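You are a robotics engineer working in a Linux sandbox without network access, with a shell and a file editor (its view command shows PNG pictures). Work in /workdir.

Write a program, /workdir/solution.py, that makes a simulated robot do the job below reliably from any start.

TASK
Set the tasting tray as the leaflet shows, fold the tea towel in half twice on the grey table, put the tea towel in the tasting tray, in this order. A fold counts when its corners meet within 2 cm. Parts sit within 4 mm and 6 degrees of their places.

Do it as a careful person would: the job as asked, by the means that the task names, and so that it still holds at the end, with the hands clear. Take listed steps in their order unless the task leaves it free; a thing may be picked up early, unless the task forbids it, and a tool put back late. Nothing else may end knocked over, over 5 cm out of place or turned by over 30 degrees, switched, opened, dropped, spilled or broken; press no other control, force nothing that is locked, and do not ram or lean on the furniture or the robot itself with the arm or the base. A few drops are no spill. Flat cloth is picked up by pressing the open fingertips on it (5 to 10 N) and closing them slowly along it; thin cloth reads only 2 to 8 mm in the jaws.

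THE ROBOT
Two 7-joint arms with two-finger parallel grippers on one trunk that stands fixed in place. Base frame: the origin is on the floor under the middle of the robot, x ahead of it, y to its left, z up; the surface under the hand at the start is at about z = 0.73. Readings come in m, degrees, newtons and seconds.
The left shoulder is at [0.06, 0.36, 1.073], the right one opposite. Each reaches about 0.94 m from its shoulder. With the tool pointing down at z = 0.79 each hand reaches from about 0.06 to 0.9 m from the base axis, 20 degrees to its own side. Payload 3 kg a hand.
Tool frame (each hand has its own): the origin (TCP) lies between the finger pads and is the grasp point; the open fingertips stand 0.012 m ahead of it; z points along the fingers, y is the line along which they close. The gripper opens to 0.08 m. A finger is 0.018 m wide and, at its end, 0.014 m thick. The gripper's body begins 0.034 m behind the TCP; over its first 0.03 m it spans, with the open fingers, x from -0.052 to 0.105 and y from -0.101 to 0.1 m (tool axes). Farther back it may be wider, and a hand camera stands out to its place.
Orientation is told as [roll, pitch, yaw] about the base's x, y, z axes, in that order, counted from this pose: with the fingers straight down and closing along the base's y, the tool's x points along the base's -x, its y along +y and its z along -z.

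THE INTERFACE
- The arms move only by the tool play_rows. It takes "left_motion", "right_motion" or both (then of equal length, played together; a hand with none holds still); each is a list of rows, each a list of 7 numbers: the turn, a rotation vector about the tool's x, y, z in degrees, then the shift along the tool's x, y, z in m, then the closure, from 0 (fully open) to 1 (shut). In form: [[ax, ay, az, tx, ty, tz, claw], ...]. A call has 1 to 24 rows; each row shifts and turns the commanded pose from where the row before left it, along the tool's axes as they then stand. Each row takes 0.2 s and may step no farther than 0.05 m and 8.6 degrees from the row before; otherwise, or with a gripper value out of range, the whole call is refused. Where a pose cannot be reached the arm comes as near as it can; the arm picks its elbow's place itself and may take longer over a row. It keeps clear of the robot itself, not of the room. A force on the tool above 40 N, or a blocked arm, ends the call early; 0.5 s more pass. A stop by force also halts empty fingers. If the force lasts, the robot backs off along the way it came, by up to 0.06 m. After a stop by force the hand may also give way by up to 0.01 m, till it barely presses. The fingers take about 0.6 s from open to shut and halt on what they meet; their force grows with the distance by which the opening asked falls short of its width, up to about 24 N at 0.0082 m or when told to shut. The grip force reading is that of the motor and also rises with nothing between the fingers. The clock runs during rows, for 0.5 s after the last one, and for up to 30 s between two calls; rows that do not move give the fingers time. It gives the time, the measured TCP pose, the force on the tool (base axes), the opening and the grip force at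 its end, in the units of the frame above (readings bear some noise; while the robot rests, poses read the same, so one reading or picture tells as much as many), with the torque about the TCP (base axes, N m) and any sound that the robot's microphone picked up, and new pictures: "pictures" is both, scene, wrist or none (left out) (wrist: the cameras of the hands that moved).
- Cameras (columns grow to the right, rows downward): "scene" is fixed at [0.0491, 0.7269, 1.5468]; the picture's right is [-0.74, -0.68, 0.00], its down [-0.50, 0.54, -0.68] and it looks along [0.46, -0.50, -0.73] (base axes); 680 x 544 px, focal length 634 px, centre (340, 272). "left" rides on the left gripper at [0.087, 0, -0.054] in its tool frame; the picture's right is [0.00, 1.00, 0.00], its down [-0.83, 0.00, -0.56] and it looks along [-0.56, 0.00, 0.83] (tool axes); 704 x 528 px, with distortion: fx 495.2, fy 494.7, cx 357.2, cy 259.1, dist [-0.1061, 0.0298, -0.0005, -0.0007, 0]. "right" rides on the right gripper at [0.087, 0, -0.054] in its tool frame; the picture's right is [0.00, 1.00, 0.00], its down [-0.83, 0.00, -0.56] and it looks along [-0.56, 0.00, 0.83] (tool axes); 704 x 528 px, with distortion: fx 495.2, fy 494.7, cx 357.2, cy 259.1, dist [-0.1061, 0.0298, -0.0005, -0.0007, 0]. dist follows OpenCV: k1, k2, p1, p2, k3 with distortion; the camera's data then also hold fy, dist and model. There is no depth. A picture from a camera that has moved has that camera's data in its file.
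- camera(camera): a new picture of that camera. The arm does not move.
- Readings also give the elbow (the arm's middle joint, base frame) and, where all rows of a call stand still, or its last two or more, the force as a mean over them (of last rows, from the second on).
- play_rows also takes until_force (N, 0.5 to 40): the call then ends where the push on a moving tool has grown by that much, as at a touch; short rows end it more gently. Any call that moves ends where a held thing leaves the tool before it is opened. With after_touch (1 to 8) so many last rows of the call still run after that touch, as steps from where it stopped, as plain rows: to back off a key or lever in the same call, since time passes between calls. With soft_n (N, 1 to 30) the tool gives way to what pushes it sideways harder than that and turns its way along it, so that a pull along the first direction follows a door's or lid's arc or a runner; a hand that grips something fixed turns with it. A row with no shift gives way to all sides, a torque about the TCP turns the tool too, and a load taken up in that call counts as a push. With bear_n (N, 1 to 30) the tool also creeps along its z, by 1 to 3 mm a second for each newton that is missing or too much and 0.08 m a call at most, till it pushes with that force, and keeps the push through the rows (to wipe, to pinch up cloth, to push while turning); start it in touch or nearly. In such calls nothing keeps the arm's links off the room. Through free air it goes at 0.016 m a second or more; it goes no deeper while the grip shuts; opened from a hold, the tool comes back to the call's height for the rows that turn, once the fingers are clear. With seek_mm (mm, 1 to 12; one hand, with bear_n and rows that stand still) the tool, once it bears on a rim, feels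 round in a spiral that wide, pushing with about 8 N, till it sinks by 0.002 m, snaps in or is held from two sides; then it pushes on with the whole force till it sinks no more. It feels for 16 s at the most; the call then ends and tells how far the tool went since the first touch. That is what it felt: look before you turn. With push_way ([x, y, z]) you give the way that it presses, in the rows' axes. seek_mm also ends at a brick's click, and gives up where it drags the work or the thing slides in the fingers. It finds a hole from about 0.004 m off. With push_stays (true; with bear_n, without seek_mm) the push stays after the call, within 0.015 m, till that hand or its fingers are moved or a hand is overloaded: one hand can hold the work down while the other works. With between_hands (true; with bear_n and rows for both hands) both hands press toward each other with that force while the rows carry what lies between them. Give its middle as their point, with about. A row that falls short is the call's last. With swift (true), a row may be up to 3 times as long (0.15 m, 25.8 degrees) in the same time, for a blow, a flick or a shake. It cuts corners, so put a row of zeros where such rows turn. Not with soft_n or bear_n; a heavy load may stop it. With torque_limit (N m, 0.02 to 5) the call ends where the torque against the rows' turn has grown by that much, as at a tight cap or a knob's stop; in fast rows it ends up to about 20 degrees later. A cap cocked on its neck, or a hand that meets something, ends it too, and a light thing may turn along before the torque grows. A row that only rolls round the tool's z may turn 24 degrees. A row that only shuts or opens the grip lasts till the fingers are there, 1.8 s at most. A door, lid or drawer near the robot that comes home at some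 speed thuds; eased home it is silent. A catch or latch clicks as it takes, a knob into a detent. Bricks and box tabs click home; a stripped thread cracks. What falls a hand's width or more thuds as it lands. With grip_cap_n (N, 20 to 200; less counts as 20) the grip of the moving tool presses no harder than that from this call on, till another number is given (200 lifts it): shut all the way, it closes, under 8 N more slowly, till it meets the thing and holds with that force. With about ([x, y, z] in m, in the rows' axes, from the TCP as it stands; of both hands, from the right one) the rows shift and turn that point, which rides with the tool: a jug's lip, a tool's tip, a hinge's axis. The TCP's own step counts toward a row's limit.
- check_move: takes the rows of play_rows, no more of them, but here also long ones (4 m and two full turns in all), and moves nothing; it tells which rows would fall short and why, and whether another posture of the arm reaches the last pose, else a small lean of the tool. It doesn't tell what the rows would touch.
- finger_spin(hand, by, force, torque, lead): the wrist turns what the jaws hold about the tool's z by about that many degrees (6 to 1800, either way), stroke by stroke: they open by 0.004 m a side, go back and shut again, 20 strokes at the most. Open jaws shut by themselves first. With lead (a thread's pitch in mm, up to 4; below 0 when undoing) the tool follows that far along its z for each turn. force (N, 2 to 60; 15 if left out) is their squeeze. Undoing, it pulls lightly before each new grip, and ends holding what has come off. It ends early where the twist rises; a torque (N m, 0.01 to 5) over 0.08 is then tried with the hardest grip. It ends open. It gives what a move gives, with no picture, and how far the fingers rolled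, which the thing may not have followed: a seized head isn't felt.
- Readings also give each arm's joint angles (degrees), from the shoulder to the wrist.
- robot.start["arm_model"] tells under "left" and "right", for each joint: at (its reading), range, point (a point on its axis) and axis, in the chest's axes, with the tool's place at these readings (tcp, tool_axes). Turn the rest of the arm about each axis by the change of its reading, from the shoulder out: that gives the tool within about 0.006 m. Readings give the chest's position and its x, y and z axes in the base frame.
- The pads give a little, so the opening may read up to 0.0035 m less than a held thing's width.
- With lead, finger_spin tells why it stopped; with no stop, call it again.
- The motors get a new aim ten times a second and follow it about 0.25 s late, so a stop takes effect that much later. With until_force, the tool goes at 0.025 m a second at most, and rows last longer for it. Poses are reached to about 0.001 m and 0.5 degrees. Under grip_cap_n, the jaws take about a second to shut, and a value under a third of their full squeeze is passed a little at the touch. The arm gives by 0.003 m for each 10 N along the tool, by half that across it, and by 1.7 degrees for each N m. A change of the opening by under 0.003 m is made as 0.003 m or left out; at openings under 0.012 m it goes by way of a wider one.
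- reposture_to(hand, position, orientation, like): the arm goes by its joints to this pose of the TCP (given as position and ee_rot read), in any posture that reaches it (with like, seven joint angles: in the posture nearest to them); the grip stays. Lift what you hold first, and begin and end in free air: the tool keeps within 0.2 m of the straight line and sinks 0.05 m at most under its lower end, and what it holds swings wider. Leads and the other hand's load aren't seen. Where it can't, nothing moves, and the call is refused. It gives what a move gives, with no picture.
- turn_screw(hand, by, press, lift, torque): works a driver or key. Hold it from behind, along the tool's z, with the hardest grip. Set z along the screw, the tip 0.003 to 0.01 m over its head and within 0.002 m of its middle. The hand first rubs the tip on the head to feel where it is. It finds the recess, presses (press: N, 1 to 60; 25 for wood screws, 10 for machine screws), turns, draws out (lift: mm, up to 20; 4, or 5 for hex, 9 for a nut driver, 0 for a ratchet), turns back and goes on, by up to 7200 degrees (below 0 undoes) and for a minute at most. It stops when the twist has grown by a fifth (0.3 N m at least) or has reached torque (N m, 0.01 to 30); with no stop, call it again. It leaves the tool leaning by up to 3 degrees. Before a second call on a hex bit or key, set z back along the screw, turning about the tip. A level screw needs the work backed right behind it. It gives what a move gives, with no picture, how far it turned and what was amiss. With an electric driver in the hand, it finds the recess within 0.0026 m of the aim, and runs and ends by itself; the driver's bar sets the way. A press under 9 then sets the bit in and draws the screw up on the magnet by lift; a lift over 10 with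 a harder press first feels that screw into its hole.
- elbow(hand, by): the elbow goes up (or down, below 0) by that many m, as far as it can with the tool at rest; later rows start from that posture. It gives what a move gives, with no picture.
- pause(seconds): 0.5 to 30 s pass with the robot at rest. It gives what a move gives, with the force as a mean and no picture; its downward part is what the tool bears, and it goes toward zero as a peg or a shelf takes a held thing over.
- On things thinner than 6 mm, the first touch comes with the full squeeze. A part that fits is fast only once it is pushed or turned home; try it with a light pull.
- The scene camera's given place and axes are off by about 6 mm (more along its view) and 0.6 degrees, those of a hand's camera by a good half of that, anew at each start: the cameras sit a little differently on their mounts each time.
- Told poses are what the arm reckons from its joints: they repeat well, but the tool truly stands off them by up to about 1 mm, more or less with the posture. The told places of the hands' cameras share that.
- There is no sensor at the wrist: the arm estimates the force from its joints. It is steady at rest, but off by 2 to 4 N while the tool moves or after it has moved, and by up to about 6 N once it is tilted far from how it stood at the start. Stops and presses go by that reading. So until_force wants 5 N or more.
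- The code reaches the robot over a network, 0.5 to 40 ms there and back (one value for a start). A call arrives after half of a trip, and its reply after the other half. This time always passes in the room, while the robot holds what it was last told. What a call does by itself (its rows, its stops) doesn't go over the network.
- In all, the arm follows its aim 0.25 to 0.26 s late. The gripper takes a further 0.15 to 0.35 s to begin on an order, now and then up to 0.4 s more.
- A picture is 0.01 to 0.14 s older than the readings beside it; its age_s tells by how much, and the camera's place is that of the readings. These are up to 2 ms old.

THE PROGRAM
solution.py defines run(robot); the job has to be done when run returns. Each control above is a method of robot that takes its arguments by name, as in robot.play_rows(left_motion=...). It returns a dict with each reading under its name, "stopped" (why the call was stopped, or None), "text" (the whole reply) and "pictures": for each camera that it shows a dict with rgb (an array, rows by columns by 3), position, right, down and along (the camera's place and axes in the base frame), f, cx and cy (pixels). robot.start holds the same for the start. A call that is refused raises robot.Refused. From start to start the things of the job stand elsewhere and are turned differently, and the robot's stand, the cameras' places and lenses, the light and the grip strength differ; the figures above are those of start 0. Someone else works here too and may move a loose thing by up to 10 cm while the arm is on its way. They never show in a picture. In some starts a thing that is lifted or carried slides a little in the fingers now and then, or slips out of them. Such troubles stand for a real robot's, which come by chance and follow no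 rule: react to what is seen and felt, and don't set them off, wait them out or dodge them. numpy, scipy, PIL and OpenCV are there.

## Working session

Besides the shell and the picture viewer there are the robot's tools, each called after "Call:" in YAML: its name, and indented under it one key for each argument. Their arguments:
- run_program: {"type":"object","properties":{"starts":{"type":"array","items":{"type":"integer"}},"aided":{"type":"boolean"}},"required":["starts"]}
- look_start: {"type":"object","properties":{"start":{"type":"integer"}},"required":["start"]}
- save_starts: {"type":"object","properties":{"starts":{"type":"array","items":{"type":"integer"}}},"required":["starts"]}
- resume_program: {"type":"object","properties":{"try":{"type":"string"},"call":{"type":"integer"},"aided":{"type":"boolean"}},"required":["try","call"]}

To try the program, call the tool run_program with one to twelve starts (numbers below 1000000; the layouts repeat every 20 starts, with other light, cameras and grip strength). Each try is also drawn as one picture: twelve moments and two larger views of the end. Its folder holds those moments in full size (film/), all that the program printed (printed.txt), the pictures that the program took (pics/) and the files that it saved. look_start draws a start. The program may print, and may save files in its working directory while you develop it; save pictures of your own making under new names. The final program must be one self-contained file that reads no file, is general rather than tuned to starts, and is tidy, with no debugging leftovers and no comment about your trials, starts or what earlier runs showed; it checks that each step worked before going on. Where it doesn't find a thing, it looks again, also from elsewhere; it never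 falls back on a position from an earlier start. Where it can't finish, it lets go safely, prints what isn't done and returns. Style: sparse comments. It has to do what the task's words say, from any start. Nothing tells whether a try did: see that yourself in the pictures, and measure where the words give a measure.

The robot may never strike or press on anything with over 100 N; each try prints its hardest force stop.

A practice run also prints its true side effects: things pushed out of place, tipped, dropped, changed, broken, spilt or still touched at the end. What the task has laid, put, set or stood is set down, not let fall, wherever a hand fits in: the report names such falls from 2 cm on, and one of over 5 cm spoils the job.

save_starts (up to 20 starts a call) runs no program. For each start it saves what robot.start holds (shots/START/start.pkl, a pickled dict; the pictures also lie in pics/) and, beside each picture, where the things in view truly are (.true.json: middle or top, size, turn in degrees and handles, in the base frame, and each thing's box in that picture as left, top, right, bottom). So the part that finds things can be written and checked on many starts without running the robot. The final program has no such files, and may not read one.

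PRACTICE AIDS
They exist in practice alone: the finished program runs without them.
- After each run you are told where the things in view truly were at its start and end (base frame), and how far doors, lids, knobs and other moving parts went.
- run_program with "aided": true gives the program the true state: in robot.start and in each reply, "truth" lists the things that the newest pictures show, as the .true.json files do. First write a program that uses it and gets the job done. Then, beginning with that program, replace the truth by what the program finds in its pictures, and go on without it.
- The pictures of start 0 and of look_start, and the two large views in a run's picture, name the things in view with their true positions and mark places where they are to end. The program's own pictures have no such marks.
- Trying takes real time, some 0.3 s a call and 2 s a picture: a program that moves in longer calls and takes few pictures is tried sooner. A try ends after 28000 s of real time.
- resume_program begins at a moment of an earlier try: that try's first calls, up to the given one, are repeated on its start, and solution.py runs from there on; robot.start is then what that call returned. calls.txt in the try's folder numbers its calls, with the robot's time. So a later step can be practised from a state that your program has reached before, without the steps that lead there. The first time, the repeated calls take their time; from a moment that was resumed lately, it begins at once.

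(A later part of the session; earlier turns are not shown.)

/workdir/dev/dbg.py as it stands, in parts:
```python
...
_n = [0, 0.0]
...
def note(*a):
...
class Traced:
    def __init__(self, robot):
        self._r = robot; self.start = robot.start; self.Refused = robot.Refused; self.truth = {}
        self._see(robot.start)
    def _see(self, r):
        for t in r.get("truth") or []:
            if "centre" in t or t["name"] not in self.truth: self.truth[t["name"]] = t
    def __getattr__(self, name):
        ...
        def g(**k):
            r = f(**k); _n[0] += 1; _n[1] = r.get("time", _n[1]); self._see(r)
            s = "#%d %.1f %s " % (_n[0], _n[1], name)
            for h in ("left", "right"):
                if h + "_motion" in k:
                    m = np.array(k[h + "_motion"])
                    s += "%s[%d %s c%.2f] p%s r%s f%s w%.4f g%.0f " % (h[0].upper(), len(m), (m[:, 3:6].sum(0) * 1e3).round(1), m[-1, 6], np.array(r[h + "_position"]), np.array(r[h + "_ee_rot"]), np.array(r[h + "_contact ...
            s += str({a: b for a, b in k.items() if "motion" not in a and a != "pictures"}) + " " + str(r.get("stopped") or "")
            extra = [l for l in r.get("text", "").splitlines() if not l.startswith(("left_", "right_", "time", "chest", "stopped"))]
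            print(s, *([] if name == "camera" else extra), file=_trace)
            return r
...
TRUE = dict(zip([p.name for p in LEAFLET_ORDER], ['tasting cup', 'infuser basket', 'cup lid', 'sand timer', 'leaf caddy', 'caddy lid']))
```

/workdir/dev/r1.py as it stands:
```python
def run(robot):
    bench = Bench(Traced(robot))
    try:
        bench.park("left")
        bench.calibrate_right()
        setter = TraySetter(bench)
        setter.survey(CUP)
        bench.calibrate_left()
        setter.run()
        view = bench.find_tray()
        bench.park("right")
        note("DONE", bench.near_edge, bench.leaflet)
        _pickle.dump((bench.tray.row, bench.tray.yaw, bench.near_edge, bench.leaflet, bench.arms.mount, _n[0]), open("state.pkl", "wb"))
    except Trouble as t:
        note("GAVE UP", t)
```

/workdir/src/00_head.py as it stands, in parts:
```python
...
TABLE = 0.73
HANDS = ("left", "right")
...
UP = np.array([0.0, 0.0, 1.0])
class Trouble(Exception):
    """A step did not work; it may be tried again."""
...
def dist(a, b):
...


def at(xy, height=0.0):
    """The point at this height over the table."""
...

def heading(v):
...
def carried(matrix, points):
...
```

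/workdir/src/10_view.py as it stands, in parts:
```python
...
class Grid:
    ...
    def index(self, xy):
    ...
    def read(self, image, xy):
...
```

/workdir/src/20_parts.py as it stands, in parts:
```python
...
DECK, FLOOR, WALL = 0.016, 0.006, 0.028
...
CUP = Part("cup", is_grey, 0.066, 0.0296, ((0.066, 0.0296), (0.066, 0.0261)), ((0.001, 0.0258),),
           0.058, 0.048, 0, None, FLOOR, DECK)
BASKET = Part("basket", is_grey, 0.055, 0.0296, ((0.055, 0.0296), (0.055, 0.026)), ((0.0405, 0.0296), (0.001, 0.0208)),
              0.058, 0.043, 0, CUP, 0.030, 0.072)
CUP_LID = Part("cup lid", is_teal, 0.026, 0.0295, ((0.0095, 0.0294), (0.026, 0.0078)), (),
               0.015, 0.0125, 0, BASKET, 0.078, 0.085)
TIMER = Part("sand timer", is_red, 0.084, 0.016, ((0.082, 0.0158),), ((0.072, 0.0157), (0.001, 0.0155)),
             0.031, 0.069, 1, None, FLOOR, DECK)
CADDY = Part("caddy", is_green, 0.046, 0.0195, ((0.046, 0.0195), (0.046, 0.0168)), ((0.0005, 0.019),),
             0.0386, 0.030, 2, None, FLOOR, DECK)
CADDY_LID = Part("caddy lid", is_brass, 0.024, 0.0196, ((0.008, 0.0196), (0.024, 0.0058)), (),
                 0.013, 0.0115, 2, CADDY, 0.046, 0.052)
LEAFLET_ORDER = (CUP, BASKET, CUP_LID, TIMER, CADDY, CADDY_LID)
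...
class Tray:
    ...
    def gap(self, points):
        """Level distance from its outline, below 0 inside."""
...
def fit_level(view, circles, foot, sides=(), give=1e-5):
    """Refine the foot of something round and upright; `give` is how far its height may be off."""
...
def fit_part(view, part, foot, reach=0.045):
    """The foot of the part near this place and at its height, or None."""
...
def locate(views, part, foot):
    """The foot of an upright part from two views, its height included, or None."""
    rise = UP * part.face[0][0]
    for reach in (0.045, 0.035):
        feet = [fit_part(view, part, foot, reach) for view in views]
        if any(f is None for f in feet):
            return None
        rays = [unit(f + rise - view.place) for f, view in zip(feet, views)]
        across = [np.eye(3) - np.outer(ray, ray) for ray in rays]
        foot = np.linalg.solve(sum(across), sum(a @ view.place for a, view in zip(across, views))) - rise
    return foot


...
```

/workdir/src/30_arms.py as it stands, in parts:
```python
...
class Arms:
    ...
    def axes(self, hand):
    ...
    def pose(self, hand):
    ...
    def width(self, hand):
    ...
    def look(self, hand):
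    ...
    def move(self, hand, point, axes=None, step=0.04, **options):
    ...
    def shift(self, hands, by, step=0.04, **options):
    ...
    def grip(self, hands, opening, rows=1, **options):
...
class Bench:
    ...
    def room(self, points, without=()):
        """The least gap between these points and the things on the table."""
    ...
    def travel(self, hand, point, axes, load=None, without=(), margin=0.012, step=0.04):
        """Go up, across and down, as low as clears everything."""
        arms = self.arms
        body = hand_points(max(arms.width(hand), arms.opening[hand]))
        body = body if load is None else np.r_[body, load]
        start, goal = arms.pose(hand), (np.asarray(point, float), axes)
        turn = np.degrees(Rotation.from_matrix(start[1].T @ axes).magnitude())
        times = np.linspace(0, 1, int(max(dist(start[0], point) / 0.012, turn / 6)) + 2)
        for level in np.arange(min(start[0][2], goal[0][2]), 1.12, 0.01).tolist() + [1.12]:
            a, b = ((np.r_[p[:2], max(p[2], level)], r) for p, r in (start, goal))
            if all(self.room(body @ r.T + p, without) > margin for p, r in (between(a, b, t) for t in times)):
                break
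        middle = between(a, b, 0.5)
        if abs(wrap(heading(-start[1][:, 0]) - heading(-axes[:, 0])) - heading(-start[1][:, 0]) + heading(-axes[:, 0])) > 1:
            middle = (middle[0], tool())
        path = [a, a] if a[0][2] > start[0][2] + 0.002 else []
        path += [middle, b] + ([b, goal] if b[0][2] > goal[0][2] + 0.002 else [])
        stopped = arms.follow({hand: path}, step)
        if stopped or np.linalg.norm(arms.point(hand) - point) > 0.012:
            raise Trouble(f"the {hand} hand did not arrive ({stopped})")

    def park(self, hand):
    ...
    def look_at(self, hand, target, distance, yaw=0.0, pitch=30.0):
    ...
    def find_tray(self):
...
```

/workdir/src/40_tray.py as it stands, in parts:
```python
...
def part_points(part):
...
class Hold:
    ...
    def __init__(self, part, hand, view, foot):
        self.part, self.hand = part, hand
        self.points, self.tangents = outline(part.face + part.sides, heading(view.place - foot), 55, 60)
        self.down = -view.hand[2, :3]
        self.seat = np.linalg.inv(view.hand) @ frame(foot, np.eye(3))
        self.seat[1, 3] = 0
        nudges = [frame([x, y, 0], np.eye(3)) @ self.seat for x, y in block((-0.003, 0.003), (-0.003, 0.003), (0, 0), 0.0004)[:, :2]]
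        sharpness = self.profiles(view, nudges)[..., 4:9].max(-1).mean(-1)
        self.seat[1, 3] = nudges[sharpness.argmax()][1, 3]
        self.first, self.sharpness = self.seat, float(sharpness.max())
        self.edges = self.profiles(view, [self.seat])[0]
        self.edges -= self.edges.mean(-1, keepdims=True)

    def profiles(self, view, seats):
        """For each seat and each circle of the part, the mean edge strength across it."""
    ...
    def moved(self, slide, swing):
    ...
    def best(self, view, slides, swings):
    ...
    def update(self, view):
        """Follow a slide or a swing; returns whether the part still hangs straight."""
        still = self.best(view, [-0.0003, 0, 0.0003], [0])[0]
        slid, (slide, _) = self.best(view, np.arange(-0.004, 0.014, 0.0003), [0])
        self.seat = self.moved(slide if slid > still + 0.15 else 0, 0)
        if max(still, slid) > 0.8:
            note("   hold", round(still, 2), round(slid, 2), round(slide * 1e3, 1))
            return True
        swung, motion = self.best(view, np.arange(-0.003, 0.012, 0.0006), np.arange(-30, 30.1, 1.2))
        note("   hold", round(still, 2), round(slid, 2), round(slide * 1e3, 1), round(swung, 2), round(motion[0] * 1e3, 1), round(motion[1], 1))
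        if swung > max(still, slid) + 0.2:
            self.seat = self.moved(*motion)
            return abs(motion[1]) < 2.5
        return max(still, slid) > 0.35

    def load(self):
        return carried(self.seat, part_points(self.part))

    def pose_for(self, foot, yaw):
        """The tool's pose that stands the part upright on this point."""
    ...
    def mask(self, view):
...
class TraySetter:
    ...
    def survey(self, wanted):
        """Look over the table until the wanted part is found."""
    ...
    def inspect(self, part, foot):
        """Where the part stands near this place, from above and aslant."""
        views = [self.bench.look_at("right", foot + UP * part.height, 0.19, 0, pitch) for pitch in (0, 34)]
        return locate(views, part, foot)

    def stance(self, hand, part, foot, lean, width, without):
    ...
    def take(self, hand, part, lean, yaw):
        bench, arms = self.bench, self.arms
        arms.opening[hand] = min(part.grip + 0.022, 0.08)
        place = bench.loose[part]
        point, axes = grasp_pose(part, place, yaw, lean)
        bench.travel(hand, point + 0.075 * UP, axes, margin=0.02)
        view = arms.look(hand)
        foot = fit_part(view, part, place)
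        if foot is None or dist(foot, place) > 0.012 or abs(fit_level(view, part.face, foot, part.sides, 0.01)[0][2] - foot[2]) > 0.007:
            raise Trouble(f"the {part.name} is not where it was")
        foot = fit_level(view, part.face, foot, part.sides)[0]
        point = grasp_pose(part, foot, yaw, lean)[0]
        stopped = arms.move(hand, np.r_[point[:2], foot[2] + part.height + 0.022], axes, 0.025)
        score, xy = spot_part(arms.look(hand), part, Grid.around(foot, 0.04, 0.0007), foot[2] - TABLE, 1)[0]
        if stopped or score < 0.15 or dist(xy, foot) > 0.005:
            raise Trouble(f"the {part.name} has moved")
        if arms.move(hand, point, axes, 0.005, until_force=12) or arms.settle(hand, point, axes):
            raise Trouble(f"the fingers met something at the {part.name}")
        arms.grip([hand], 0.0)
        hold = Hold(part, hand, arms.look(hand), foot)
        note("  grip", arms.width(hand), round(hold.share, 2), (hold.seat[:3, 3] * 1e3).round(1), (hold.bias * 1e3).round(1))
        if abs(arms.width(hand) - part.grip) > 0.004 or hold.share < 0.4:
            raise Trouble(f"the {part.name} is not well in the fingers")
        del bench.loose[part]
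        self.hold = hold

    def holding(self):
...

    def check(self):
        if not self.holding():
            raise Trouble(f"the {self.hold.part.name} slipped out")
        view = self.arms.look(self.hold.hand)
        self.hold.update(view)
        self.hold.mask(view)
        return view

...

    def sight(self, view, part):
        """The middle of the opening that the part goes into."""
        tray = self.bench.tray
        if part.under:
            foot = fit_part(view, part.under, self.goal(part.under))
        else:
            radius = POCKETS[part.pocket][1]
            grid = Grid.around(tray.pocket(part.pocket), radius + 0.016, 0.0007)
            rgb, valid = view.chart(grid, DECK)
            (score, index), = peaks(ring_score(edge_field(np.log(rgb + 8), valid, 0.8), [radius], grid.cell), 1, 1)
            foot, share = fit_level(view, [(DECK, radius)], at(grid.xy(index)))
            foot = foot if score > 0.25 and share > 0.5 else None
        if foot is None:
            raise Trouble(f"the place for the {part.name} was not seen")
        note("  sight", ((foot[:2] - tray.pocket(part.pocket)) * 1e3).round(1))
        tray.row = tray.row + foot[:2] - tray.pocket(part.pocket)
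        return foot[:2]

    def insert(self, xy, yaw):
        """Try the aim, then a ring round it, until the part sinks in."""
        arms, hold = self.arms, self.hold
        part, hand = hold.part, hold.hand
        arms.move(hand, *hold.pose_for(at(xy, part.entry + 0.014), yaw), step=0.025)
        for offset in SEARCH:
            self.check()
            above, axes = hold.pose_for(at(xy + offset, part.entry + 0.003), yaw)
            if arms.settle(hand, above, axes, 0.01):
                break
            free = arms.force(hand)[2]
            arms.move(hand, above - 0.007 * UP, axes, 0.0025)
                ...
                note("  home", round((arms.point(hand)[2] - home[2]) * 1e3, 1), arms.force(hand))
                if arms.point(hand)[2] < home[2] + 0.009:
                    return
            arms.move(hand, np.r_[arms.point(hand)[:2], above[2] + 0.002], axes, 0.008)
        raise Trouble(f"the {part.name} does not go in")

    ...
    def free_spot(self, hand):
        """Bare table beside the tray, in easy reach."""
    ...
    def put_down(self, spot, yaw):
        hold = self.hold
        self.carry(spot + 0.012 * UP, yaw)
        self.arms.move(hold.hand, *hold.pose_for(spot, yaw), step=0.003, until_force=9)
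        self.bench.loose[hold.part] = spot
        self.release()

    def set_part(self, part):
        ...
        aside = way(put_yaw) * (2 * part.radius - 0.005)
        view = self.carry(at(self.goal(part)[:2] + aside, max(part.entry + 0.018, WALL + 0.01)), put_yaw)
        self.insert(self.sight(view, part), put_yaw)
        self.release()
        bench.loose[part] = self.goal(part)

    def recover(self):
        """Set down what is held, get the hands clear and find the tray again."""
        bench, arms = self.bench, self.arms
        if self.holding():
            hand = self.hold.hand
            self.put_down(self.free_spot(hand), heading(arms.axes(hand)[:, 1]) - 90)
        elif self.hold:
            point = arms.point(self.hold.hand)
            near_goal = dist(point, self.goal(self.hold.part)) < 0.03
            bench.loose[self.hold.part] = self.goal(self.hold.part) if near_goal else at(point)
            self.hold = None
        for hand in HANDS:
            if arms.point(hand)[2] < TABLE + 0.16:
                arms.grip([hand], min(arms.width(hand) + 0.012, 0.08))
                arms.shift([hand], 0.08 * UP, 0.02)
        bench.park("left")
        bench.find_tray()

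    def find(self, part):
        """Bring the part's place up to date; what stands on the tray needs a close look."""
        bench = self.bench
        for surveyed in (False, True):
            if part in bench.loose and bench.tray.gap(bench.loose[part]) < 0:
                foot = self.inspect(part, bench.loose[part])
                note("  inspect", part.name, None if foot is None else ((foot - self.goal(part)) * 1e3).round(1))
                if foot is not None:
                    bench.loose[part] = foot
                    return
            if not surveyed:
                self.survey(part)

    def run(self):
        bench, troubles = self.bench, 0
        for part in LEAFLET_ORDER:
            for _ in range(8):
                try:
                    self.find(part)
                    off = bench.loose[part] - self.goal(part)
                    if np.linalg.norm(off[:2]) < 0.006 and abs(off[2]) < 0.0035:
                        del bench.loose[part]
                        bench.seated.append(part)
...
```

View /workdir/view/a.png

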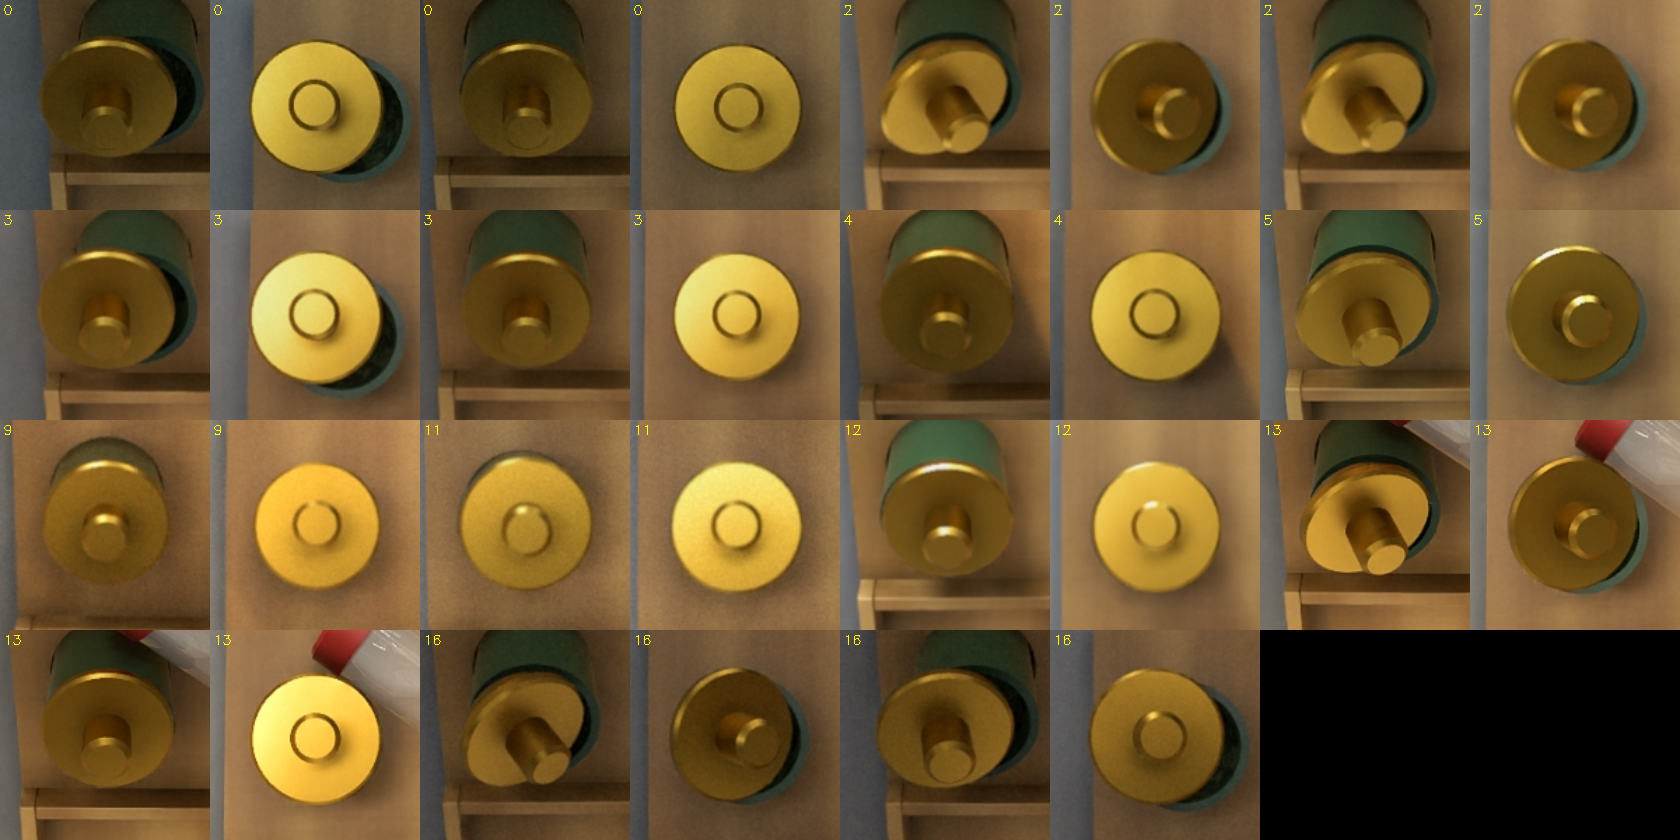

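```bash
cd /workdir && python3 - <<'EOF'
s=open('src/20_parts.py').read()
s=s.replace("0.058, 0.048, 0, None, FLOOR, DECK)","0.058, 0.041, 0, None, FLOOR, DECK)")
s=s.replace("0.058, 0.043, 0, CUP,","0.058, 0.0422, 0, CUP,").replace("0.015, 0.0125, 0, BASKET","0.015, 0.012, 0, BASKET")
s=s.replace("0.031, 0.069, 1, None","0.031, 0.064, 1, None").replace("0.0386, 0.030, 2","0.0386, 0.026, 2").replace("0.013, 0.0115, 2, CADDY, 0.046, 0.052)","0.013, 0.011, 2, CADDY, 0.045, 0.052)")
s=s.replace('''    """The foot of an upright part from two views, its height included, or None."""''','''    """The foot of a standing part from two views, its height included, or None."""''')
s=s.replace('''        foot = np.linalg.solve(sum(across), sum(a @ view.place for a, view in zip(across, views))) - rise
    return foot
''','''        foot = np.linalg.solve(sum(across), sum(a @ view.place for a, view in zip(across, views))) - rise
    return foot if TABLE - 0.004 < foot[2] < TABLE + 0.1 else None
''')
open('src/20_parts.py','w').write(s)

s=open('src/30_arms.py').read()
s=s.replace('''        """Go up, across and down, as low as clears everything."""''','''        """Go up, across and down, as low as clears everything; it ends higher if there is no room."""''')
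s=s.replace('''        start, goal = arms.pose(hand), (np.asarray(point, float), axes)
''','''        point = np.array(point, float)
        while self.room(body @ axes.T + point, without) < min(margin, 0.008) and point[2] < 1.12:
            point[2] += 0.004
        start, goal = arms.pose(hand), (point, axes)
''')
open('src/30_arms.py','w').write(s)

s=open('src/40_tray.py').read()
s=s.replace('''        sharpness = self.profiles(view, nudges)[..., 4:9].max(-1).mean(-1)
        self.seat[1, 3] = nudges[sharpness.argmax()][1, 3]
        self.first, self.sharpness = self.seat, float(sharpness.max())
''','''        sharpness = self.profiles(view, nudges)[..., 4:9].max(-1).mean(-1)
        self.seat[1, 3] = nudges[sharpness.argmax()][1, 3]
        self.first, self.sharpness = self.seat, float(sharpness.max())
''')
s=s.replace('''        """Follow a slide or a swing; returns whether the part still hangs straight."""
        still = self.best(view, [-0.0003, 0, 0.0003], [0])[0]
        slid, (slide, _) = self.best(view, np.arange(-0.004, 0.014, 0.0003), [0])''','''        """Follow a slide or a swing; returns whether the part still hangs straight."""
        still = self.best(view, [-0.0003, 0, 0.0003], [0])[0]
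        slid, (slide, _) = self.best(view, np.arange(-0.004, 0.02, 0.0003), [0])''')
s=s.replace('''        if swung > max(still, slid) + 0.2:
            self.seat = self.moved(*motion)
            return abs(motion[1]) < 2.5
        return max(still, slid) > 0.35
''','''        if swung > max(still, slid) + 0.1:
            self.seat = self.moved(*motion)
            return abs(motion[1]) < 3
        return max(still, slid) > 0.55
''')
s=s.replace('''    def load(self):
        return carried(self.seat, part_points(self.part))
''','''    def load(self, slack=0.0):
        points = carried(self.seat, part_points(self.part))
        return np.r_[points, points + slack * self.down]
''')
s=s.replace('''        """Where the part stands near this place, from above and aslant."""
        views = [self.bench.look_at("right", foot + UP * part.height, 0.19, 0, pitch) for pitch in (0, 34)]
        return locate(views, part, foot)
''','''        """Where the part stands near this place, seen aslant and from above, and whether it stands level."""
        views = [self.bench.look_at("right", foot + UP * part.height, 0.19, 0, pitch) for pitch in (0, 34)]
        foot = locate(views, part, foot)
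        note("  inspect", part.name, None if foot is None else (((foot - self.goal(part)) * 1e3).round(1), [round(fit_level(v, part.face, foot)[1], 2) for v in views]), self.arms.robot.truth[TRUE[part.name]]["tilt"])
        return foot, foot is not None and fit_level(views[0], part.face, foot)[1] > 0.72
''')
s=s.replace('''        foot = fit_part(view, part, place)
        if foot is None or dist(foot, place) > 0.012 or abs(fit_level(view, part.face, foot, part.sides, 0.01)[0][2] - foot[2]) > 0.007:
            raise Trouble(f"the {part.name} is not where it was")
''','''        foot = fit_part(view, part, place)
        if foot is None or dist(foot, place) > 0.012:
            raise Trouble(f"the {part.name} is not where it was")
        if part.colour is is_grey and abs(fit_level(view, part.face, foot, part.sides, 0.01)[0][2] - foot[2]) > 0.006:
            raise Trouble("the cup and the basket were mixed up")
''')
s=s.replace('''round(hold.share, 2), (hold.seat[:3, 3] * 1e3).round(1), (hold.bias * 1e3).round(1))
        if abs(arms.width(hand) - part.grip) > 0.004 or hold.share < 0.4:
            raise Trouble(f"the {part.name} is not well in the fingers")
        del bench.loose[part]
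        self.hold = hold
''','''round(hold.sharpness, 2), (hold.seat[:3, 3] * 1e3).round(1))
        if abs(arms.width(hand) - part.grip) > 0.004:
            raise Trouble(f"the {part.name} is not well in the fingers")
        del bench.loose[part]
        self.hold = hold
''')
a=s.index("    def check(self):"); b=s.index("    def sight(self")
s=s[:a]+'''    def check(self, straight=True):
        if not self.holding():
            raise Trouble(f"the {self.hold.part.name} slipped out")
        view = self.arms.look(self.hold.hand)
        if not self.hold.update(view) and straight:
            raise Trouble(f"the {self.hold.part.name} has turned in the fingers")
        self.hold.mask(view)
        return view

    def carry(self, foot, yaw):
        hold = self.hold
        self.bench.travel(hold.hand, *hold.pose_for(foot, yaw), hold.load(0.008), margin=0.006, step=0.03)

'''+s[b:]
s=s.replace('''        arms.move(hand, *hold.pose_for(at(xy, part.entry + 0.014), yaw), step=0.025)
''','''        self.bench.travel(hand, *hold.pose_for(at(xy, part.entry + 0.014), yaw), hold.load(), margin=0.002, step=0.025)
''')
s=s.replace('''                if arms.point(hand)[2] < home[2] + 0.009:
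                    return
''','''                if arms.point(hand)[2] < home[2] + 0.009:
                    self.check()
                    return
''')
s=s.replace('''        self.carry(spot + 0.012 * UP, yaw)
        self.arms.move(hold.hand, *hold.pose_for(spot, yaw), step=0.003, until_force=9)
''','''        self.arms.shift([hold.hand], 0.015 * UP, 0.015)
        self.carry(spot + 0.016 * UP, yaw)
        self.check(straight=False)
        self.arms.move(hold.hand, *hold.pose_for(spot + 0.006 * UP, yaw), step=0.003, until_force=9)
        self.arms.move(hold.hand, *hold.pose_for(spot - 0.002 * UP, yaw), step=0.003, until_force=9)
''')
s=s.replace('''        view = self.carry(at(self.goal(part)[:2] + aside, max(part.entry + 0.018, WALL + 0.01)), put_yaw)
        self.insert(self.sight(view, part), put_yaw)
''','''        self.arms.shift(["right"], 0.016 * UP, 0.008)
        self.check(straight=bench.tray.gap(self.arms.point("right")) > 0 and False)
        self.carry(at(self.goal(part)[:2] + aside, max(part.entry + 0.018, WALL + 0.016)), put_yaw)
        self.insert(self.sight(self.check(), part), put_yaw)
'''.replace('''        self.check(straight=bench.tray.gap(self.arms.point("right")) > 0 and False)
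''',''))
a=s.index("    def recover(self):")
s=s[:a]+'''    def recover(self):
        """Set down what is held, get the hands clear and find the tray again."""
        bench, arms = self.bench, self.arms
        if self.holding():
            hand = self.hold.hand
            try:
                self.put_down(self.free_spot(hand), heading(arms.axes(hand)[:, 1]) - 90)
            except Trouble:
                if self.holding():
                    raise
        if self.hold:
            point, goal = arms.point(self.hold.hand), self.goal(self.hold.part)
            bench.loose[self.hold.part], self.hold = goal if dist(point, goal) < 0.03 else at(point), None
        for hand in HANDS:
            if arms.point(hand)[2] < TABLE + 0.16:
                arms.grip([hand], min(arms.width(hand) + 0.012, 0.08))
                arms.shift([hand], 0.08 * UP, 0.02)
        bench.park("left")
        bench.find_tray()

    def find(self, part):
        """Bring the part's place up to date; returns whether it sits where it belongs."""
        bench = self.bench
        for surveyed in (False, True):
            if part in bench.loose and bench.tray.gap(bench.loose[part]) < 0:
                foot, level = self.inspect(part, bench.loose[part])
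                if foot is not None:
                    bench.loose[part] = foot
                    return level and dist(foot, self.goal(part)) < 0.006 and abs(foot[2] - self.goal(part)[2]) < 0.004
            if not surveyed:
                self.survey(part)
        return False

    def run(self):
        bench = self.bench
        for part in LEAFLET_ORDER:
            for _ in range(8):
                try:
                    if self.find(part):
                        del bench.loose[part]
                        bench.seated.append(part)
                        break
                    self.set_part(part)
                except Trouble as trouble:
                    note("TROUBLE", trouble, self.arms.robot.truth.get(TRUE[part.name]))
                    self.recover()
            else:
                raise Trouble(f"the {part.name} could not be set")


'''
open('src/40_tray.py','w').write(s)
s=open('dev/dbg.py').read()
s=s.replace('''if not l.startswith(("left_", "right_", "time", "chest", "stopped"))]''','''if l.strip() and not l.startswith(("left_", "right_", "time", "chest", "stopped", "right joints", "left joints"))]''')
s=s.replace('''        self._see(robot.start)
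''','''        self._see(robot.start)
        try: _pickle.dump(Arms(robot).lens, open("lens.pkl", "wb"))
        except Exception: pass
''')
s=s.replace('''            r = f(**k); _n[0] += 1;''','''            r = f(**k); _n[0] += 1; self.last = r;''')
open('dev/dbg.py','w').write(s)
EOF
./mk dev/dbg.py dev/r1.py
```

```text
(no output)
```

Call:
run_program:
  starts: [0,2,5,6,7,8,10,14,15,16,17,19]
  aided: true

```text
start 0: the program ran to its end; ended at 722 s after 602 calls; force stops 0; side effects: none; picture: runs/010_start0/film.png
truly, at the start (base frame, m): tasting cup middle [0.674, 0.085, 0.763], turned 1.0 degrees; infuser basket middle [0.557, -0.083, 0.757], turned -113.0 degrees; cup lid middle [0.757, -0.098, 0.743], turned 113.0 degrees; sand timer middle [0.636, -0.038, 0.772], turned -11.0 degrees; leaf caddy middle [0.549, 0.002, 0.753], turned -152.0 degrees; caddy lid middle [0.564, 0.078, 0.742], turned -95.0 degrees; tea towel middle [0.613, 0.258, 0.751], its own corners [[0.491, 0.207, 0.733], [0.583, 0.197, 0.731], [0.695, 0.37, 0.733], [0.676, 0.229, 0.745]], 19% lying open; grey table top [0.73, 0.065, 0.73], turned -90.0 degrees; tasting tray top [0.693, -0.265, 0.736], turned -90.0 degrees; tasting tray middle [0.645, -0.265, 0.744], turned -90.0 degrees; tasting tray leaflet middle [0.913, 0.095, 0.863], turned -90.0 degrees
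truly, at the end (base frame, m): tasting cup middle [0.508, -0.199, 0.769], turned -10.0 degrees; infuser basket middle [0.507, -0.199, 0.787], turned -93.0 degrees; cup lid middle [0.508, -0.199, 0.821], turned 113.0 degrees; sand timer middle [0.506, -0.274, 0.778], turned 108.0 degrees; leaf caddy middle [0.51, -0.065, 0.753], turned -61.0 degrees; caddy lid middle [0.564, 0.078, 0.742], turned -95.0 degrees; tea towel middle [0.613, 0.258, 0.751], its own corners [[0.491, 0.207, 0.733], [0.583, 0.197, 0.731], [0.695, 0.37, 0.733], [0.676, 0.229, 0.745]], 19% lying open; grey table top [0.73, 0.065, 0.73], turned -90.0 degrees; tasting tray top [0.692, -0.265, 0.736], turned -90.0 degrees; tasting tray middle [0.644, -0.265, 0.744], turned -90.0 degrees

start 2: the program ran to its end; ended at 485 s after 394 calls; force stops 0; side effects: none; picture: runs/010_start2/film.png
truly, at the start (base frame, m): tasting cup middle [0.591, -0.124, 0.763], turned 106.0 degrees; infuser basket middle [0.585, -0.244, 0.757], turned -173.0 degrees; cup lid middle [0.668, -0.221, 0.743], turned -82.0 degrees; sand timer middle [0.457, -0.152, 0.772], turned -125.0 degrees; leaf caddy middle [0.452, -0.245, 0.753], turned 80.0 degrees; caddy lid middle [0.496, -0.057, 0.742], turned 42.0 degrees; tea towel middle [0.597, 0.173, 0.752], its own corners [[0.471, 0.181, 0.732], [0.557, 0.123, 0.731], [0.762, 0.204, 0.731], [0.654, 0.121, 0.766]], 19% lying open; grey table top [0.68, -0.085, 0.73], turned -90.0 degrees; tasting tray top [0.643, -0.415, 0.736], turned -90.0 degrees; tasting tray middle [0.595, -0.415, 0.744], turned -90.0 degrees; tasting tray leaflet middle [0.867, -0.07, 0.863], turned -86.0 degrees
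truly, at the end (base frame, m): tasting cup middle [0.458, -0.347, 0.769], turned 116.0 degrees; infuser basket middle [0.458, -0.348, 0.787], turned -133.0 degrees; cup lid middle [0.459, -0.348, 0.821], turned -82.0 degrees; sand timer middle [0.457, -0.421, 0.778], turned 154.0 degrees; leaf caddy middle [0.46, -0.212, 0.753], turned 151.0 degrees; caddy lid middle [0.496, -0.057, 0.742], turned 42.0 degrees; tea towel middle [0.597, 0.173, 0.752], its own corners [[0.471, 0.181, 0.732], [0.557, 0.123, 0.731], [0.762, 0.204, 0.731], [0.654, 0.121, 0.766]], 19% lying open; grey table top [0.68, -0.085, 0.73], turned -90.0 degrees; tasting tray top [0.643, -0.414, 0.736], turned -90.0 degrees; tasting tray middle [0.595, -0.414, 0.744], turned -90.0 degrees

start 5: the program ran to its end; ended at 375 s after 316 calls; force stops 0; side effects: none; picture: runs/010_start5/film.png
truly, at the start (base frame, m): tasting cup middle [0.544, -0.117, 0.763], turned 162.0 degrees; infuser basket middle [0.645, 0.027, 0.757], turned 85.0 degrees; cup lid middle [0.736, -0.146, 0.743], turned 114.0 degrees; sand timer middle [0.498, 0.098, 0.772], turned -171.0 degrees; leaf caddy middle [0.758, -0.036, 0.753], turned 37.0 degrees; caddy lid middle [0.561, 0.041, 0.742], turned -172.0 degrees; tea towel middle [0.628, 0.234, 0.75], its own corners [[0.499, 0.234, 0.733], [0.585, 0.181, 0.731], [0.769, 0.285, 0.756], [0.747, 0.312, 0.731]], 22% lying open; grey table top [0.73, 0.015, 0.73], turned -90.0 degrees; tasting tray top [0.693, -0.315, 0.736], turned -90.0 degrees; tasting tray middle [0.645, -0.315, 0.744], turned -90.0 degrees
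truly, at the end (base frame, m): tasting cup middle [0.508, -0.248, 0.769], turned 162.0 degrees; infuser basket middle [0.507, -0.247, 0.787], turned 84.0 degrees; cup lid middle [0.507, -0.247, 0.821], turned 95.0 degrees; sand timer middle [0.509, -0.322, 0.778], turned -92.0 degrees; leaf caddy middle [0.508, -0.387, 0.759], turned 87.0 degrees; caddy lid middle [0.508, -0.388, 0.787], turned -102.0 degrees; tea towel middle [0.628, 0.234, 0.75], its own corners [[0.499, 0.234, 0.733], [0.585, 0.181, 0.731], [0.769, 0.285, 0.756], [0.747, 0.312, 0.731]], 22% lying open; grey table top [0.73, 0.015, 0.73], turned -90.0 degrees; tasting tray top [0.693, -0.315, 0.736], turned -90.0 degrees; tasting tray middle [0.645, -0.315, 0.744], turned -90.0 degrees

start 6: the program ran to its end; ended at 352 s after 286 calls; force stops 0; side effects: none; picture: runs/010_start6/film.png
truly, at the start (base frame, m): tasting cup middle [0.534, -0.083, 0.763], turned -57.0 degrees; infuser basket middle [0.597, -0.246, 0.757], turned 113.0 degrees; cup lid middle [0.718, -0.239, 0.743], turned 135.0 degrees; sand timer middle [0.504, -0.003, 0.772], turned -170.0 degrees; leaf caddy middle [0.725, -0.109, 0.753], turned 32.0 degrees; caddy lid middle [0.515, -0.237, 0.742], turned -57.0 degrees; tea towel middle [0.635, 0.134, 0.75], its own corners [[0.513, 0.077, 0.733], [0.615, 0.087, 0.731], [0.696, 0.261, 0.731], [0.69, 0.109, 0.753]], 19% lying open; grey table top [0.73, -0.085, 0.73], turned -90.0 degrees; tasting tray top [0.693, -0.415, 0.736], turned -90.0 degrees; tasting tray middle [0.645, -0.415, 0.744], turned -90.0 degrees; tasting tray leaflet middle [0.912, -0.058, 0.863], turned -92.0 degrees
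truly, at the end (base frame, m): tasting cup middle [0.509, -0.349, 0.769], turned -27.0 degrees; infuser basket middle [0.509, -0.349, 0.787], turned 154.0 degrees; cup lid middle [0.508, -0.349, 0.821], turned 106.0 degrees; sand timer middle [0.508, -0.424, 0.778], turned 110.0 degrees; leaf caddy middle [0.507, -0.487, 0.759], turned -167.0 degrees; caddy lid middle [0.507, -0.488, 0.787], turned -27.0 degrees; tea towel middle [0.635, 0.134, 0.75], its own corners [[0.513, 0.077, 0.733], [0.615, 0.087, 0.731], [0.696, 0.261, 0.731], [0.69, 0.109, 0.753]], 19% lying open; grey table top [0.73, -0.085, 0.73], turned -90.0 degrees; tasting tray top [0.693, -0.415, 0.736], turned -90.0 degrees; tasting tray middle [0.645, -0.415, 0.744], turned -90.0 degrees

start 7: the program ran to its end; ended at 41 s after 25 calls; force stops 0; side effects: none; picture: runs/010_start7/film.png
truly, at the start (base frame, m): tasting cup middle [0.652, 0.071, 0.763], turned -155.0 degrees; infuser basket middle [0.528, -0.158, 0.757], turned -99.0 degrees; cup lid middle [0.454, -0.009, 0.743], turned 141.0 degrees; sand timer middle [0.658, -0.029, 0.772], turned -18.0 degrees; leaf caddy middle [0.556, -0.088, 0.753], turned 94.0 degrees; caddy lid middle [0.665, -0.146, 0.742], turned -150.0 degrees; tea towel middle [0.546, 0.192, 0.752], its own corners [[0.418, 0.19, 0.731], [0.496, 0.143, 0.731], [0.676, 0.262, 0.731], [0.61, 0.242, 0.731]], 18% lying open; grey table top [0.63, 0.015, 0.73], turned -90.0 degrees; tasting tray top [0.593, -0.315, 0.736], turned -90.0 degrees; tasting tray middle [0.545, -0.315, 0.744], turned -90.0 degrees; tasting tray leaflet middle [0.824, 0.077, 0.863], turned -90.0 degrees
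truly, at the end (base frame, m): tasting cup middle [0.652, 0.071, 0.763], turned -155.0 degrees; infuser basket middle [0.528, -0.158, 0.757], turned -99.0 degrees; cup lid middle [0.454, -0.009, 0.743], turned 141.0 degrees; sand timer middle [0.658, -0.029, 0.772], turned -18.0 degrees; leaf caddy middle [0.556, -0.088, 0.753], turned 94.0 degrees; caddy lid middle [0.665, -0.146, 0.742], turned -150.0 degrees; tea towel middle [0.546, 0.192, 0.752], its own corners [[0.418, 0.19, 0.731], [0.496, 0.143, 0.731], [0.676, 0.262, 0.731], [0.61, 0.242, 0.731]], 18% lying open; grey table top [0.63, 0.015, 0.73], turned -90.0 degrees; tasting tray top [0.593, -0.315, 0.736], turned -90.0 degrees; tasting tray middle [0.545, -0.315, 0.744], turned -90.0 degrees

start 8: the program ran to its end; ended at 518 s after 430 calls; force stops 0; side effects: none; picture: runs/010_start8/film.png
truly, at the start (base frame, m): tasting cup middle [0.475, -0.013, 0.763], turned -158.0 degrees; infuser basket middle [0.378, -0.099, 0.757], turned -120.0 degrees; cup lid middle [0.641, -0.126, 0.743], turned -157.0 degrees; sand timer middle [0.583, 0.016, 0.772], turned -177.0 degrees; leaf caddy middle [0.575, -0.042, 0.753], turned 117.0 degrees; caddy lid middle [0.665, 0.022, 0.742], turned -8.0 degrees; tea towel middle [0.55, 0.226, 0.751], its own corners [[0.424, 0.183, 0.732], [0.522, 0.165, 0.731], [0.648, 0.326, 0.731], [0.603, 0.317, 0.731]], 20% lying open; grey table top [0.68, 0.015, 0.73], turned -90.0 degrees; tasting tray top [0.643, -0.315, 0.736], turned -90.0 degrees; tasting tray middle [0.595, -0.315, 0.744], turned -90.0 degrees; tasting tray leaflet middle [0.874, 0.015, 0.863], turned -90.0 degrees
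truly, at the end (base frame, m): tasting cup middle [0.459, -0.249, 0.769], turned -158.0 degrees; infuser basket middle [0.457, -0.25, 0.787], turned -124.0 degrees; cup lid middle [0.458, -0.25, 0.821], turned -158.0 degrees; sand timer middle [0.459, -0.323, 0.778], turned 23.0 degrees; leaf caddy middle [0.454, -0.114, 0.753], turned -41.0 degrees; caddy lid middle [0.665, 0.022, 0.742], turned -8.0 degrees; tea towel middle [0.55, 0.226, 0.751], its own corners [[0.424, 0.183, 0.732], [0.522, 0.165, 0.731], [0.648, 0.326, 0.731], [0.603, 0.317, 0.731]], 20% lying open; grey table top [0.68, 0.015, 0.73], turned -90.0 degrees; tasting tray top [0.643, -0.315, 0.736], turned -90.0 degrees; tasting tray middle [0.595, -0.315, 0.744], turned -90.0 degrees

start 10: the program ran to its end; ended at 487 s after 381 calls; force stops 0; side effects: none; picture: runs/010_start10/film.png
truly, at the start (base frame, m): tasting cup middle [0.517, -0.201, 0.763], turned 97.0 degrees; infuser basket middle [0.658, -0.103, 0.757], turned 104.0 degrees; cup lid middle [0.678, -0.198, 0.743], turned -150.0 degrees; sand timer middle [0.733, -0.061, 0.772], turned 48.0 degrees; leaf caddy middle [0.437, 0.041, 0.753], turned 37.0 degrees; caddy lid middle [0.521, -0.041, 0.742], turned -85.0 degrees; tea towel middle [0.586, 0.219, 0.749], its own corners [[0.465, 0.155, 0.731], [0.557, 0.153, 0.731], [0.699, 0.324, 0.731], [0.644, 0.186, 0.731]], 20% lying open; grey table top [0.68, -0.035, 0.73], turned -90.0 degrees; tasting tray top [0.643, -0.365, 0.736], turned -90.0 degrees; tasting tray middle [0.595, -0.365, 0.744], turned -90.0 degrees; tasting tray leaflet middle [0.874, -0.035, 0.863], turned -90.0 degrees
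truly, at the end (base frame, m): tasting cup middle [0.459, -0.3, 0.769], turned 137.0 degrees; infuser basket middle [0.459, -0.301, 0.787], turned 115.0 degrees; cup lid middle [0.46, -0.302, 0.821], turned -150.0 degrees; sand timer middle [0.458, -0.375, 0.778], turned -32.0 degrees; leaf caddy middle [0.458, -0.166, 0.753], turned 146.0 degrees; caddy lid middle [0.521, -0.041, 0.742], turned -85.0 degrees; tea towel middle [0.586, 0.219, 0.749], its own corners [[0.465, 0.155, 0.731], [0.557, 0.153, 0.731], [0.699, 0.324, 0.731], [0.644, 0.186, 0.731]], 20% lying open; grey table top [0.68, -0.035, 0.73], turned -90.0 degrees; tasting tray top [0.643, -0.365, 0.736], turned -90.0 degrees; tasting tray middle [0.595, -0.365, 0.744], turned -90.0 degrees

start 14: the program ran to its end; ended at 364 s after 274 calls; force stops 0; side effects: none; picture: runs/010_start14/film.png
truly, at the start (base frame, m): tasting cup middle [0.709, -0.282, 0.763], turned 54.0 degrees; infuser basket middle [0.587, -0.263, 0.757], turned -38.0 degrees; cup lid middle [0.404, -0.162, 0.743], turned 170.0 degrees; sand timer middle [0.666, -0.077, 0.772], turned 179.0 degrees; leaf caddy middle [0.633, -0.156, 0.753], turned -10.0 degrees; caddy lid middle [0.547, -0.182, 0.742], turned 72.0 degrees; tea towel middle [0.591, 0.152, 0.748], its own corners [[0.467, 0.139, 0.732], [0.549, 0.105, 0.731], [0.717, 0.232, 0.731], [0.628, 0.174, 0.763]], 20% lying open; grey table top [0.68, -0.135, 0.73], turned -90.0 degrees; tasting tray top [0.643, -0.465, 0.736], turned -90.0 degrees; tasting tray middle [0.595, -0.465, 0.744], turned -90.0 degrees; tasting tray leaflet middle [0.882, -0.124, 0.863], turned -90.0 degrees
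truly, at the end (base frame, m): tasting cup middle [0.709, -0.282, 0.763], turned 54.0 degrees; infuser basket middle [0.461, -0.4, 0.763], turned -26.0 degrees; cup lid middle [0.404, -0.162, 0.743], turned 170.0 degrees; sand timer middle [0.666, -0.077, 0.772], turned 179.0 degrees; leaf caddy middle [0.633, -0.156, 0.753], turned -10.0 degrees; caddy lid middle [0.547, -0.182, 0.742], turned 72.0 degrees; tea towel middle [0.591, 0.152, 0.748], its own corners [[0.467, 0.139, 0.732], [0.549, 0.105, 0.731], [0.717, 0.232, 0.731], [0.628, 0.174, 0.763]], 20% lying open; grey table top [0.68, -0.135, 0.73], turned -90.0 degrees; tasting tray top [0.645, -0.465, 0.736], turned -90.0 degrees; tasting tray middle [0.597, -0.465, 0.744], turned -90.0 degrees

start 15: the program ran to its end; ended at 376 s after 304 calls; force stops 0; side effects: tasting timer on the floor; tasting caddy on the floor; picture: runs/010_start15/film.png
truly, at the start (base frame, m): tasting cup middle [0.544, -0.229, 0.763], turned 165.0 degrees; infuser basket middle [0.71, -0.243, 0.757], turned 91.0 degrees; cup lid middle [0.582, -0.136, 0.743], turned 103.0 degrees; sand timer middle [0.508, -0.152, 0.772], turned -153.0 degrees; leaf caddy middle [0.642, -0.265, 0.753], turned -81.0 degrees; caddy lid middle [0.679, -0.055, 0.742], turned 0.0 degrees; tea towel middle [0.654, 0.114, 0.751], its own corners [[0.528, 0.102, 0.731], [0.632, 0.069, 0.731], [0.788, 0.165, 0.767], [0.716, 0.074, 0.758]], 19% lying open; grey table top [0.73, -0.085, 0.73], turned -90.0 degrees; tasting tray top [0.693, -0.415, 0.736], turned -90.0 degrees; tasting tray middle [0.645, -0.415, 0.744], turned -90.0 degrees
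truly, at the end (base frame, m): tasting cup middle [0.508, -0.35, 0.769], turned -176.0 degrees; infuser basket middle [0.509, -0.349, 0.787], turned 51.0 degrees; cup lid middle [0.51, -0.349, 0.821], turned 53.0 degrees; sand timer middle [-1.091, -0.278, 0.016], turned -7.0 degrees; leaf caddy middle [0.442, 0.225, 0.02], turned 161.0 degrees; caddy lid middle [0.679, -0.055, 0.742], turned 0.0 degrees; tea towel middle [0.654, 0.114, 0.751], its own corners [[0.528, 0.102, 0.731], [0.632, 0.069, 0.731], [0.788, 0.165, 0.767], [0.716, 0.074, 0.758]], 19% lying open; grey table top [0.73, -0.085, 0.73], turned -90.0 degrees; tasting tray top [0.693, -0.415, 0.736], turned -90.0 degrees; tasting tray middle [0.645, -0.415, 0.744], turned -90.0 degrees

start 16: the program ran to its end; ended at 225 s after 195 calls; force stops 0; side effects: none; picture: runs/010_start16/film.png
truly, at the start (base frame, m): tasting cup middle [0.611, -0.022, 0.763], turned -112.0 degrees; infuser basket middle [0.639, -0.155, 0.757], turned 88.0 degrees; cup lid middle [0.737, -0.21, 0.743], turned 174.0 degrees; sand timer middle [0.731, -0.034, 0.772], turned 45.0 degrees; leaf caddy middle [0.529, -0.06, 0.753], turned -123.0 degrees; caddy lid middle [0.523, -0.197, 0.742], turned 136.0 degrees; tea towel middle [0.662, 0.213, 0.751], its own corners [[0.523, 0.188, 0.748], [0.612, 0.166, 0.731], [0.805, 0.265, 0.731], [0.673, 0.159, 0.755]], 22% lying open; grey table top [0.78, -0.035, 0.73], turned -90.0 degrees; tasting tray top [0.743, -0.365, 0.736], turned -90.0 degrees; tasting tray middle [0.695, -0.365, 0.744], turned -90.0 degrees
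truly, at the end (base frame, m): tasting cup middle [0.557, -0.299, 0.769], turned -112.0 degrees; infuser basket middle [0.557, -0.298, 0.787], turned 88.0 degrees; cup lid middle [0.557, -0.298, 0.821], turned -126.0 degrees; sand timer middle [0.559, -0.372, 0.778], turned -35.0 degrees; leaf caddy middle [0.558, -0.437, 0.759], turned -173.0 degrees; caddy lid middle [0.558, -0.438, 0.787], turned -123.0 degrees; tea towel middle [0.662, 0.213, 0.751], its own corners [[0.523, 0.188, 0.748], [0.612, 0.166, 0.731], [0.805, 0.265, 0.731], [0.673, 0.159, 0.755]], 22% lying open; grey table top [0.78, -0.035, 0.73], turned -90.0 degrees; tasting tray top [0.743, -0.365, 0.736], turned -90.0 degrees; tasting tray middle [0.695, -0.365, 0.744], turned -90.0 degrees

start 17: the program ran to its end; ended at 498 s after 361 calls; force stops 0; side effects: none; picture: runs/010_start17/film.png
truly, at the start (base frame, m): tasting cup middle [0.728, -0.27, 0.763], turned 113.0 degrees; infuser basket middle [0.469, -0.266, 0.757], turned -10.0 degrees; cup lid middle [0.725, -0.087, 0.743], turned -25.0 degrees; sand timer middle [0.573, -0.185, 0.772], turned -70.0 degrees; leaf caddy middle [0.747, -0.176, 0.753], turned 86.0 degrees; caddy lid middle [0.641, -0.157, 0.742], turned 106.0 degrees; tea towel middle [0.658, 0.12, 0.751], its own corners [[0.522, 0.078, 0.731], [0.619, 0.044, 0.731], [0.758, 0.236, 0.731], [0.691, 0.115, 0.773]], 19% lying open; grey table top [0.73, -0.135, 0.73], turned -90.0 degrees; tasting tray top [0.693, -0.465, 0.736], turned -90.0 degrees; tasting tray middle [0.645, -0.465, 0.744], turned -90.0 degrees
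truly, at the end (base frame, m): tasting cup middle [0.508, -0.4, 0.769], turned 113.0 degrees; infuser basket middle [0.509, -0.401, 0.787], turned -10.0 degrees; cup lid middle [0.509, -0.401, 0.821], turned 5.0 degrees; sand timer middle [0.508, -0.472, 0.778], turned 49.0 degrees; leaf caddy middle [0.464, -0.519, 0.766], turned 22.0 degrees; caddy lid middle [0.641, -0.157, 0.742], turned 106.0 degrees; tea towel middle [0.658, 0.12, 0.751], its own corners [[0.522, 0.078, 0.731], [0.619, 0.044, 0.731], [0.758, 0.236, 0.731], [0.691, 0.115, 0.773]], 19% lying open; grey table top [0.73, -0.135, 0.73], turned -90.0 degrees; tasting tray top [0.693, -0.465, 0.736], turned -90.0 degrees; tasting tray middle [0.645, -0.465, 0.744], turned -90.0 degrees

start 19: the program ran to its end; ended at 491 s after 414 calls; force stops 0; side effects: none; picture: runs/010_start19/film.png
truly, at the start (base frame, m): tasting cup middle [0.502, -0.134, 0.763], turned -77.0 degrees; infuser basket middle [0.629, -0.233, 0.757], turned -79.0 degrees; cup lid middle [0.725, -0.225, 0.743], turned -125.0 degrees; sand timer middle [0.458, -0.242, 0.772], turned 8.0 degrees; leaf caddy middle [0.656, -0.06, 0.753], turned 145.0 degrees; caddy lid middle [0.739, -0.088, 0.742], turned -88.0 degrees; tea towel middle [0.604, 0.173, 0.75], its own corners [[0.487, 0.112, 0.731], [0.584, 0.112, 0.731], [0.667, 0.309, 0.731], [0.682, 0.141, 0.735]], 20% lying open; grey table top [0.73, -0.085, 0.73], turned -90.0 degrees; tasting tray top [0.693, -0.415, 0.736], turned -90.0 degrees; tasting tray middle [0.645, -0.415, 0.744], turned -90.0 degrees
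truly, at the end (base frame, m): tasting cup middle [0.508, -0.349, 0.769], turned -97.0 degrees; infuser basket middle [0.507, -0.349, 0.787], turned -79.0 degrees; cup lid middle [0.507, -0.349, 0.821], turned -126.0 degrees; sand timer middle [0.509, -0.423, 0.778], turned -52.0 degrees; leaf caddy middle [0.509, -0.487, 0.759], turned -25.0 degrees; caddy lid middle [0.509, -0.488, 0.787], turned -18.0 degrees; tea towel middle [0.604, 0.173, 0.75], its own corners [[0.487, 0.112, 0.731], [0.584, 0.112, 0.731], [0.667, 0.309, 0.731], [0.682, 0.141, 0.735]], 20% lying open; grey table top [0.73, -0.085, 0.73], turned -90.0 degrees; tasting tray top [0.693, -0.415, 0.736], turned -90.0 degrees; tasting tray middle [0.645, -0.415, 0.744], turned -90.0 degrees
```

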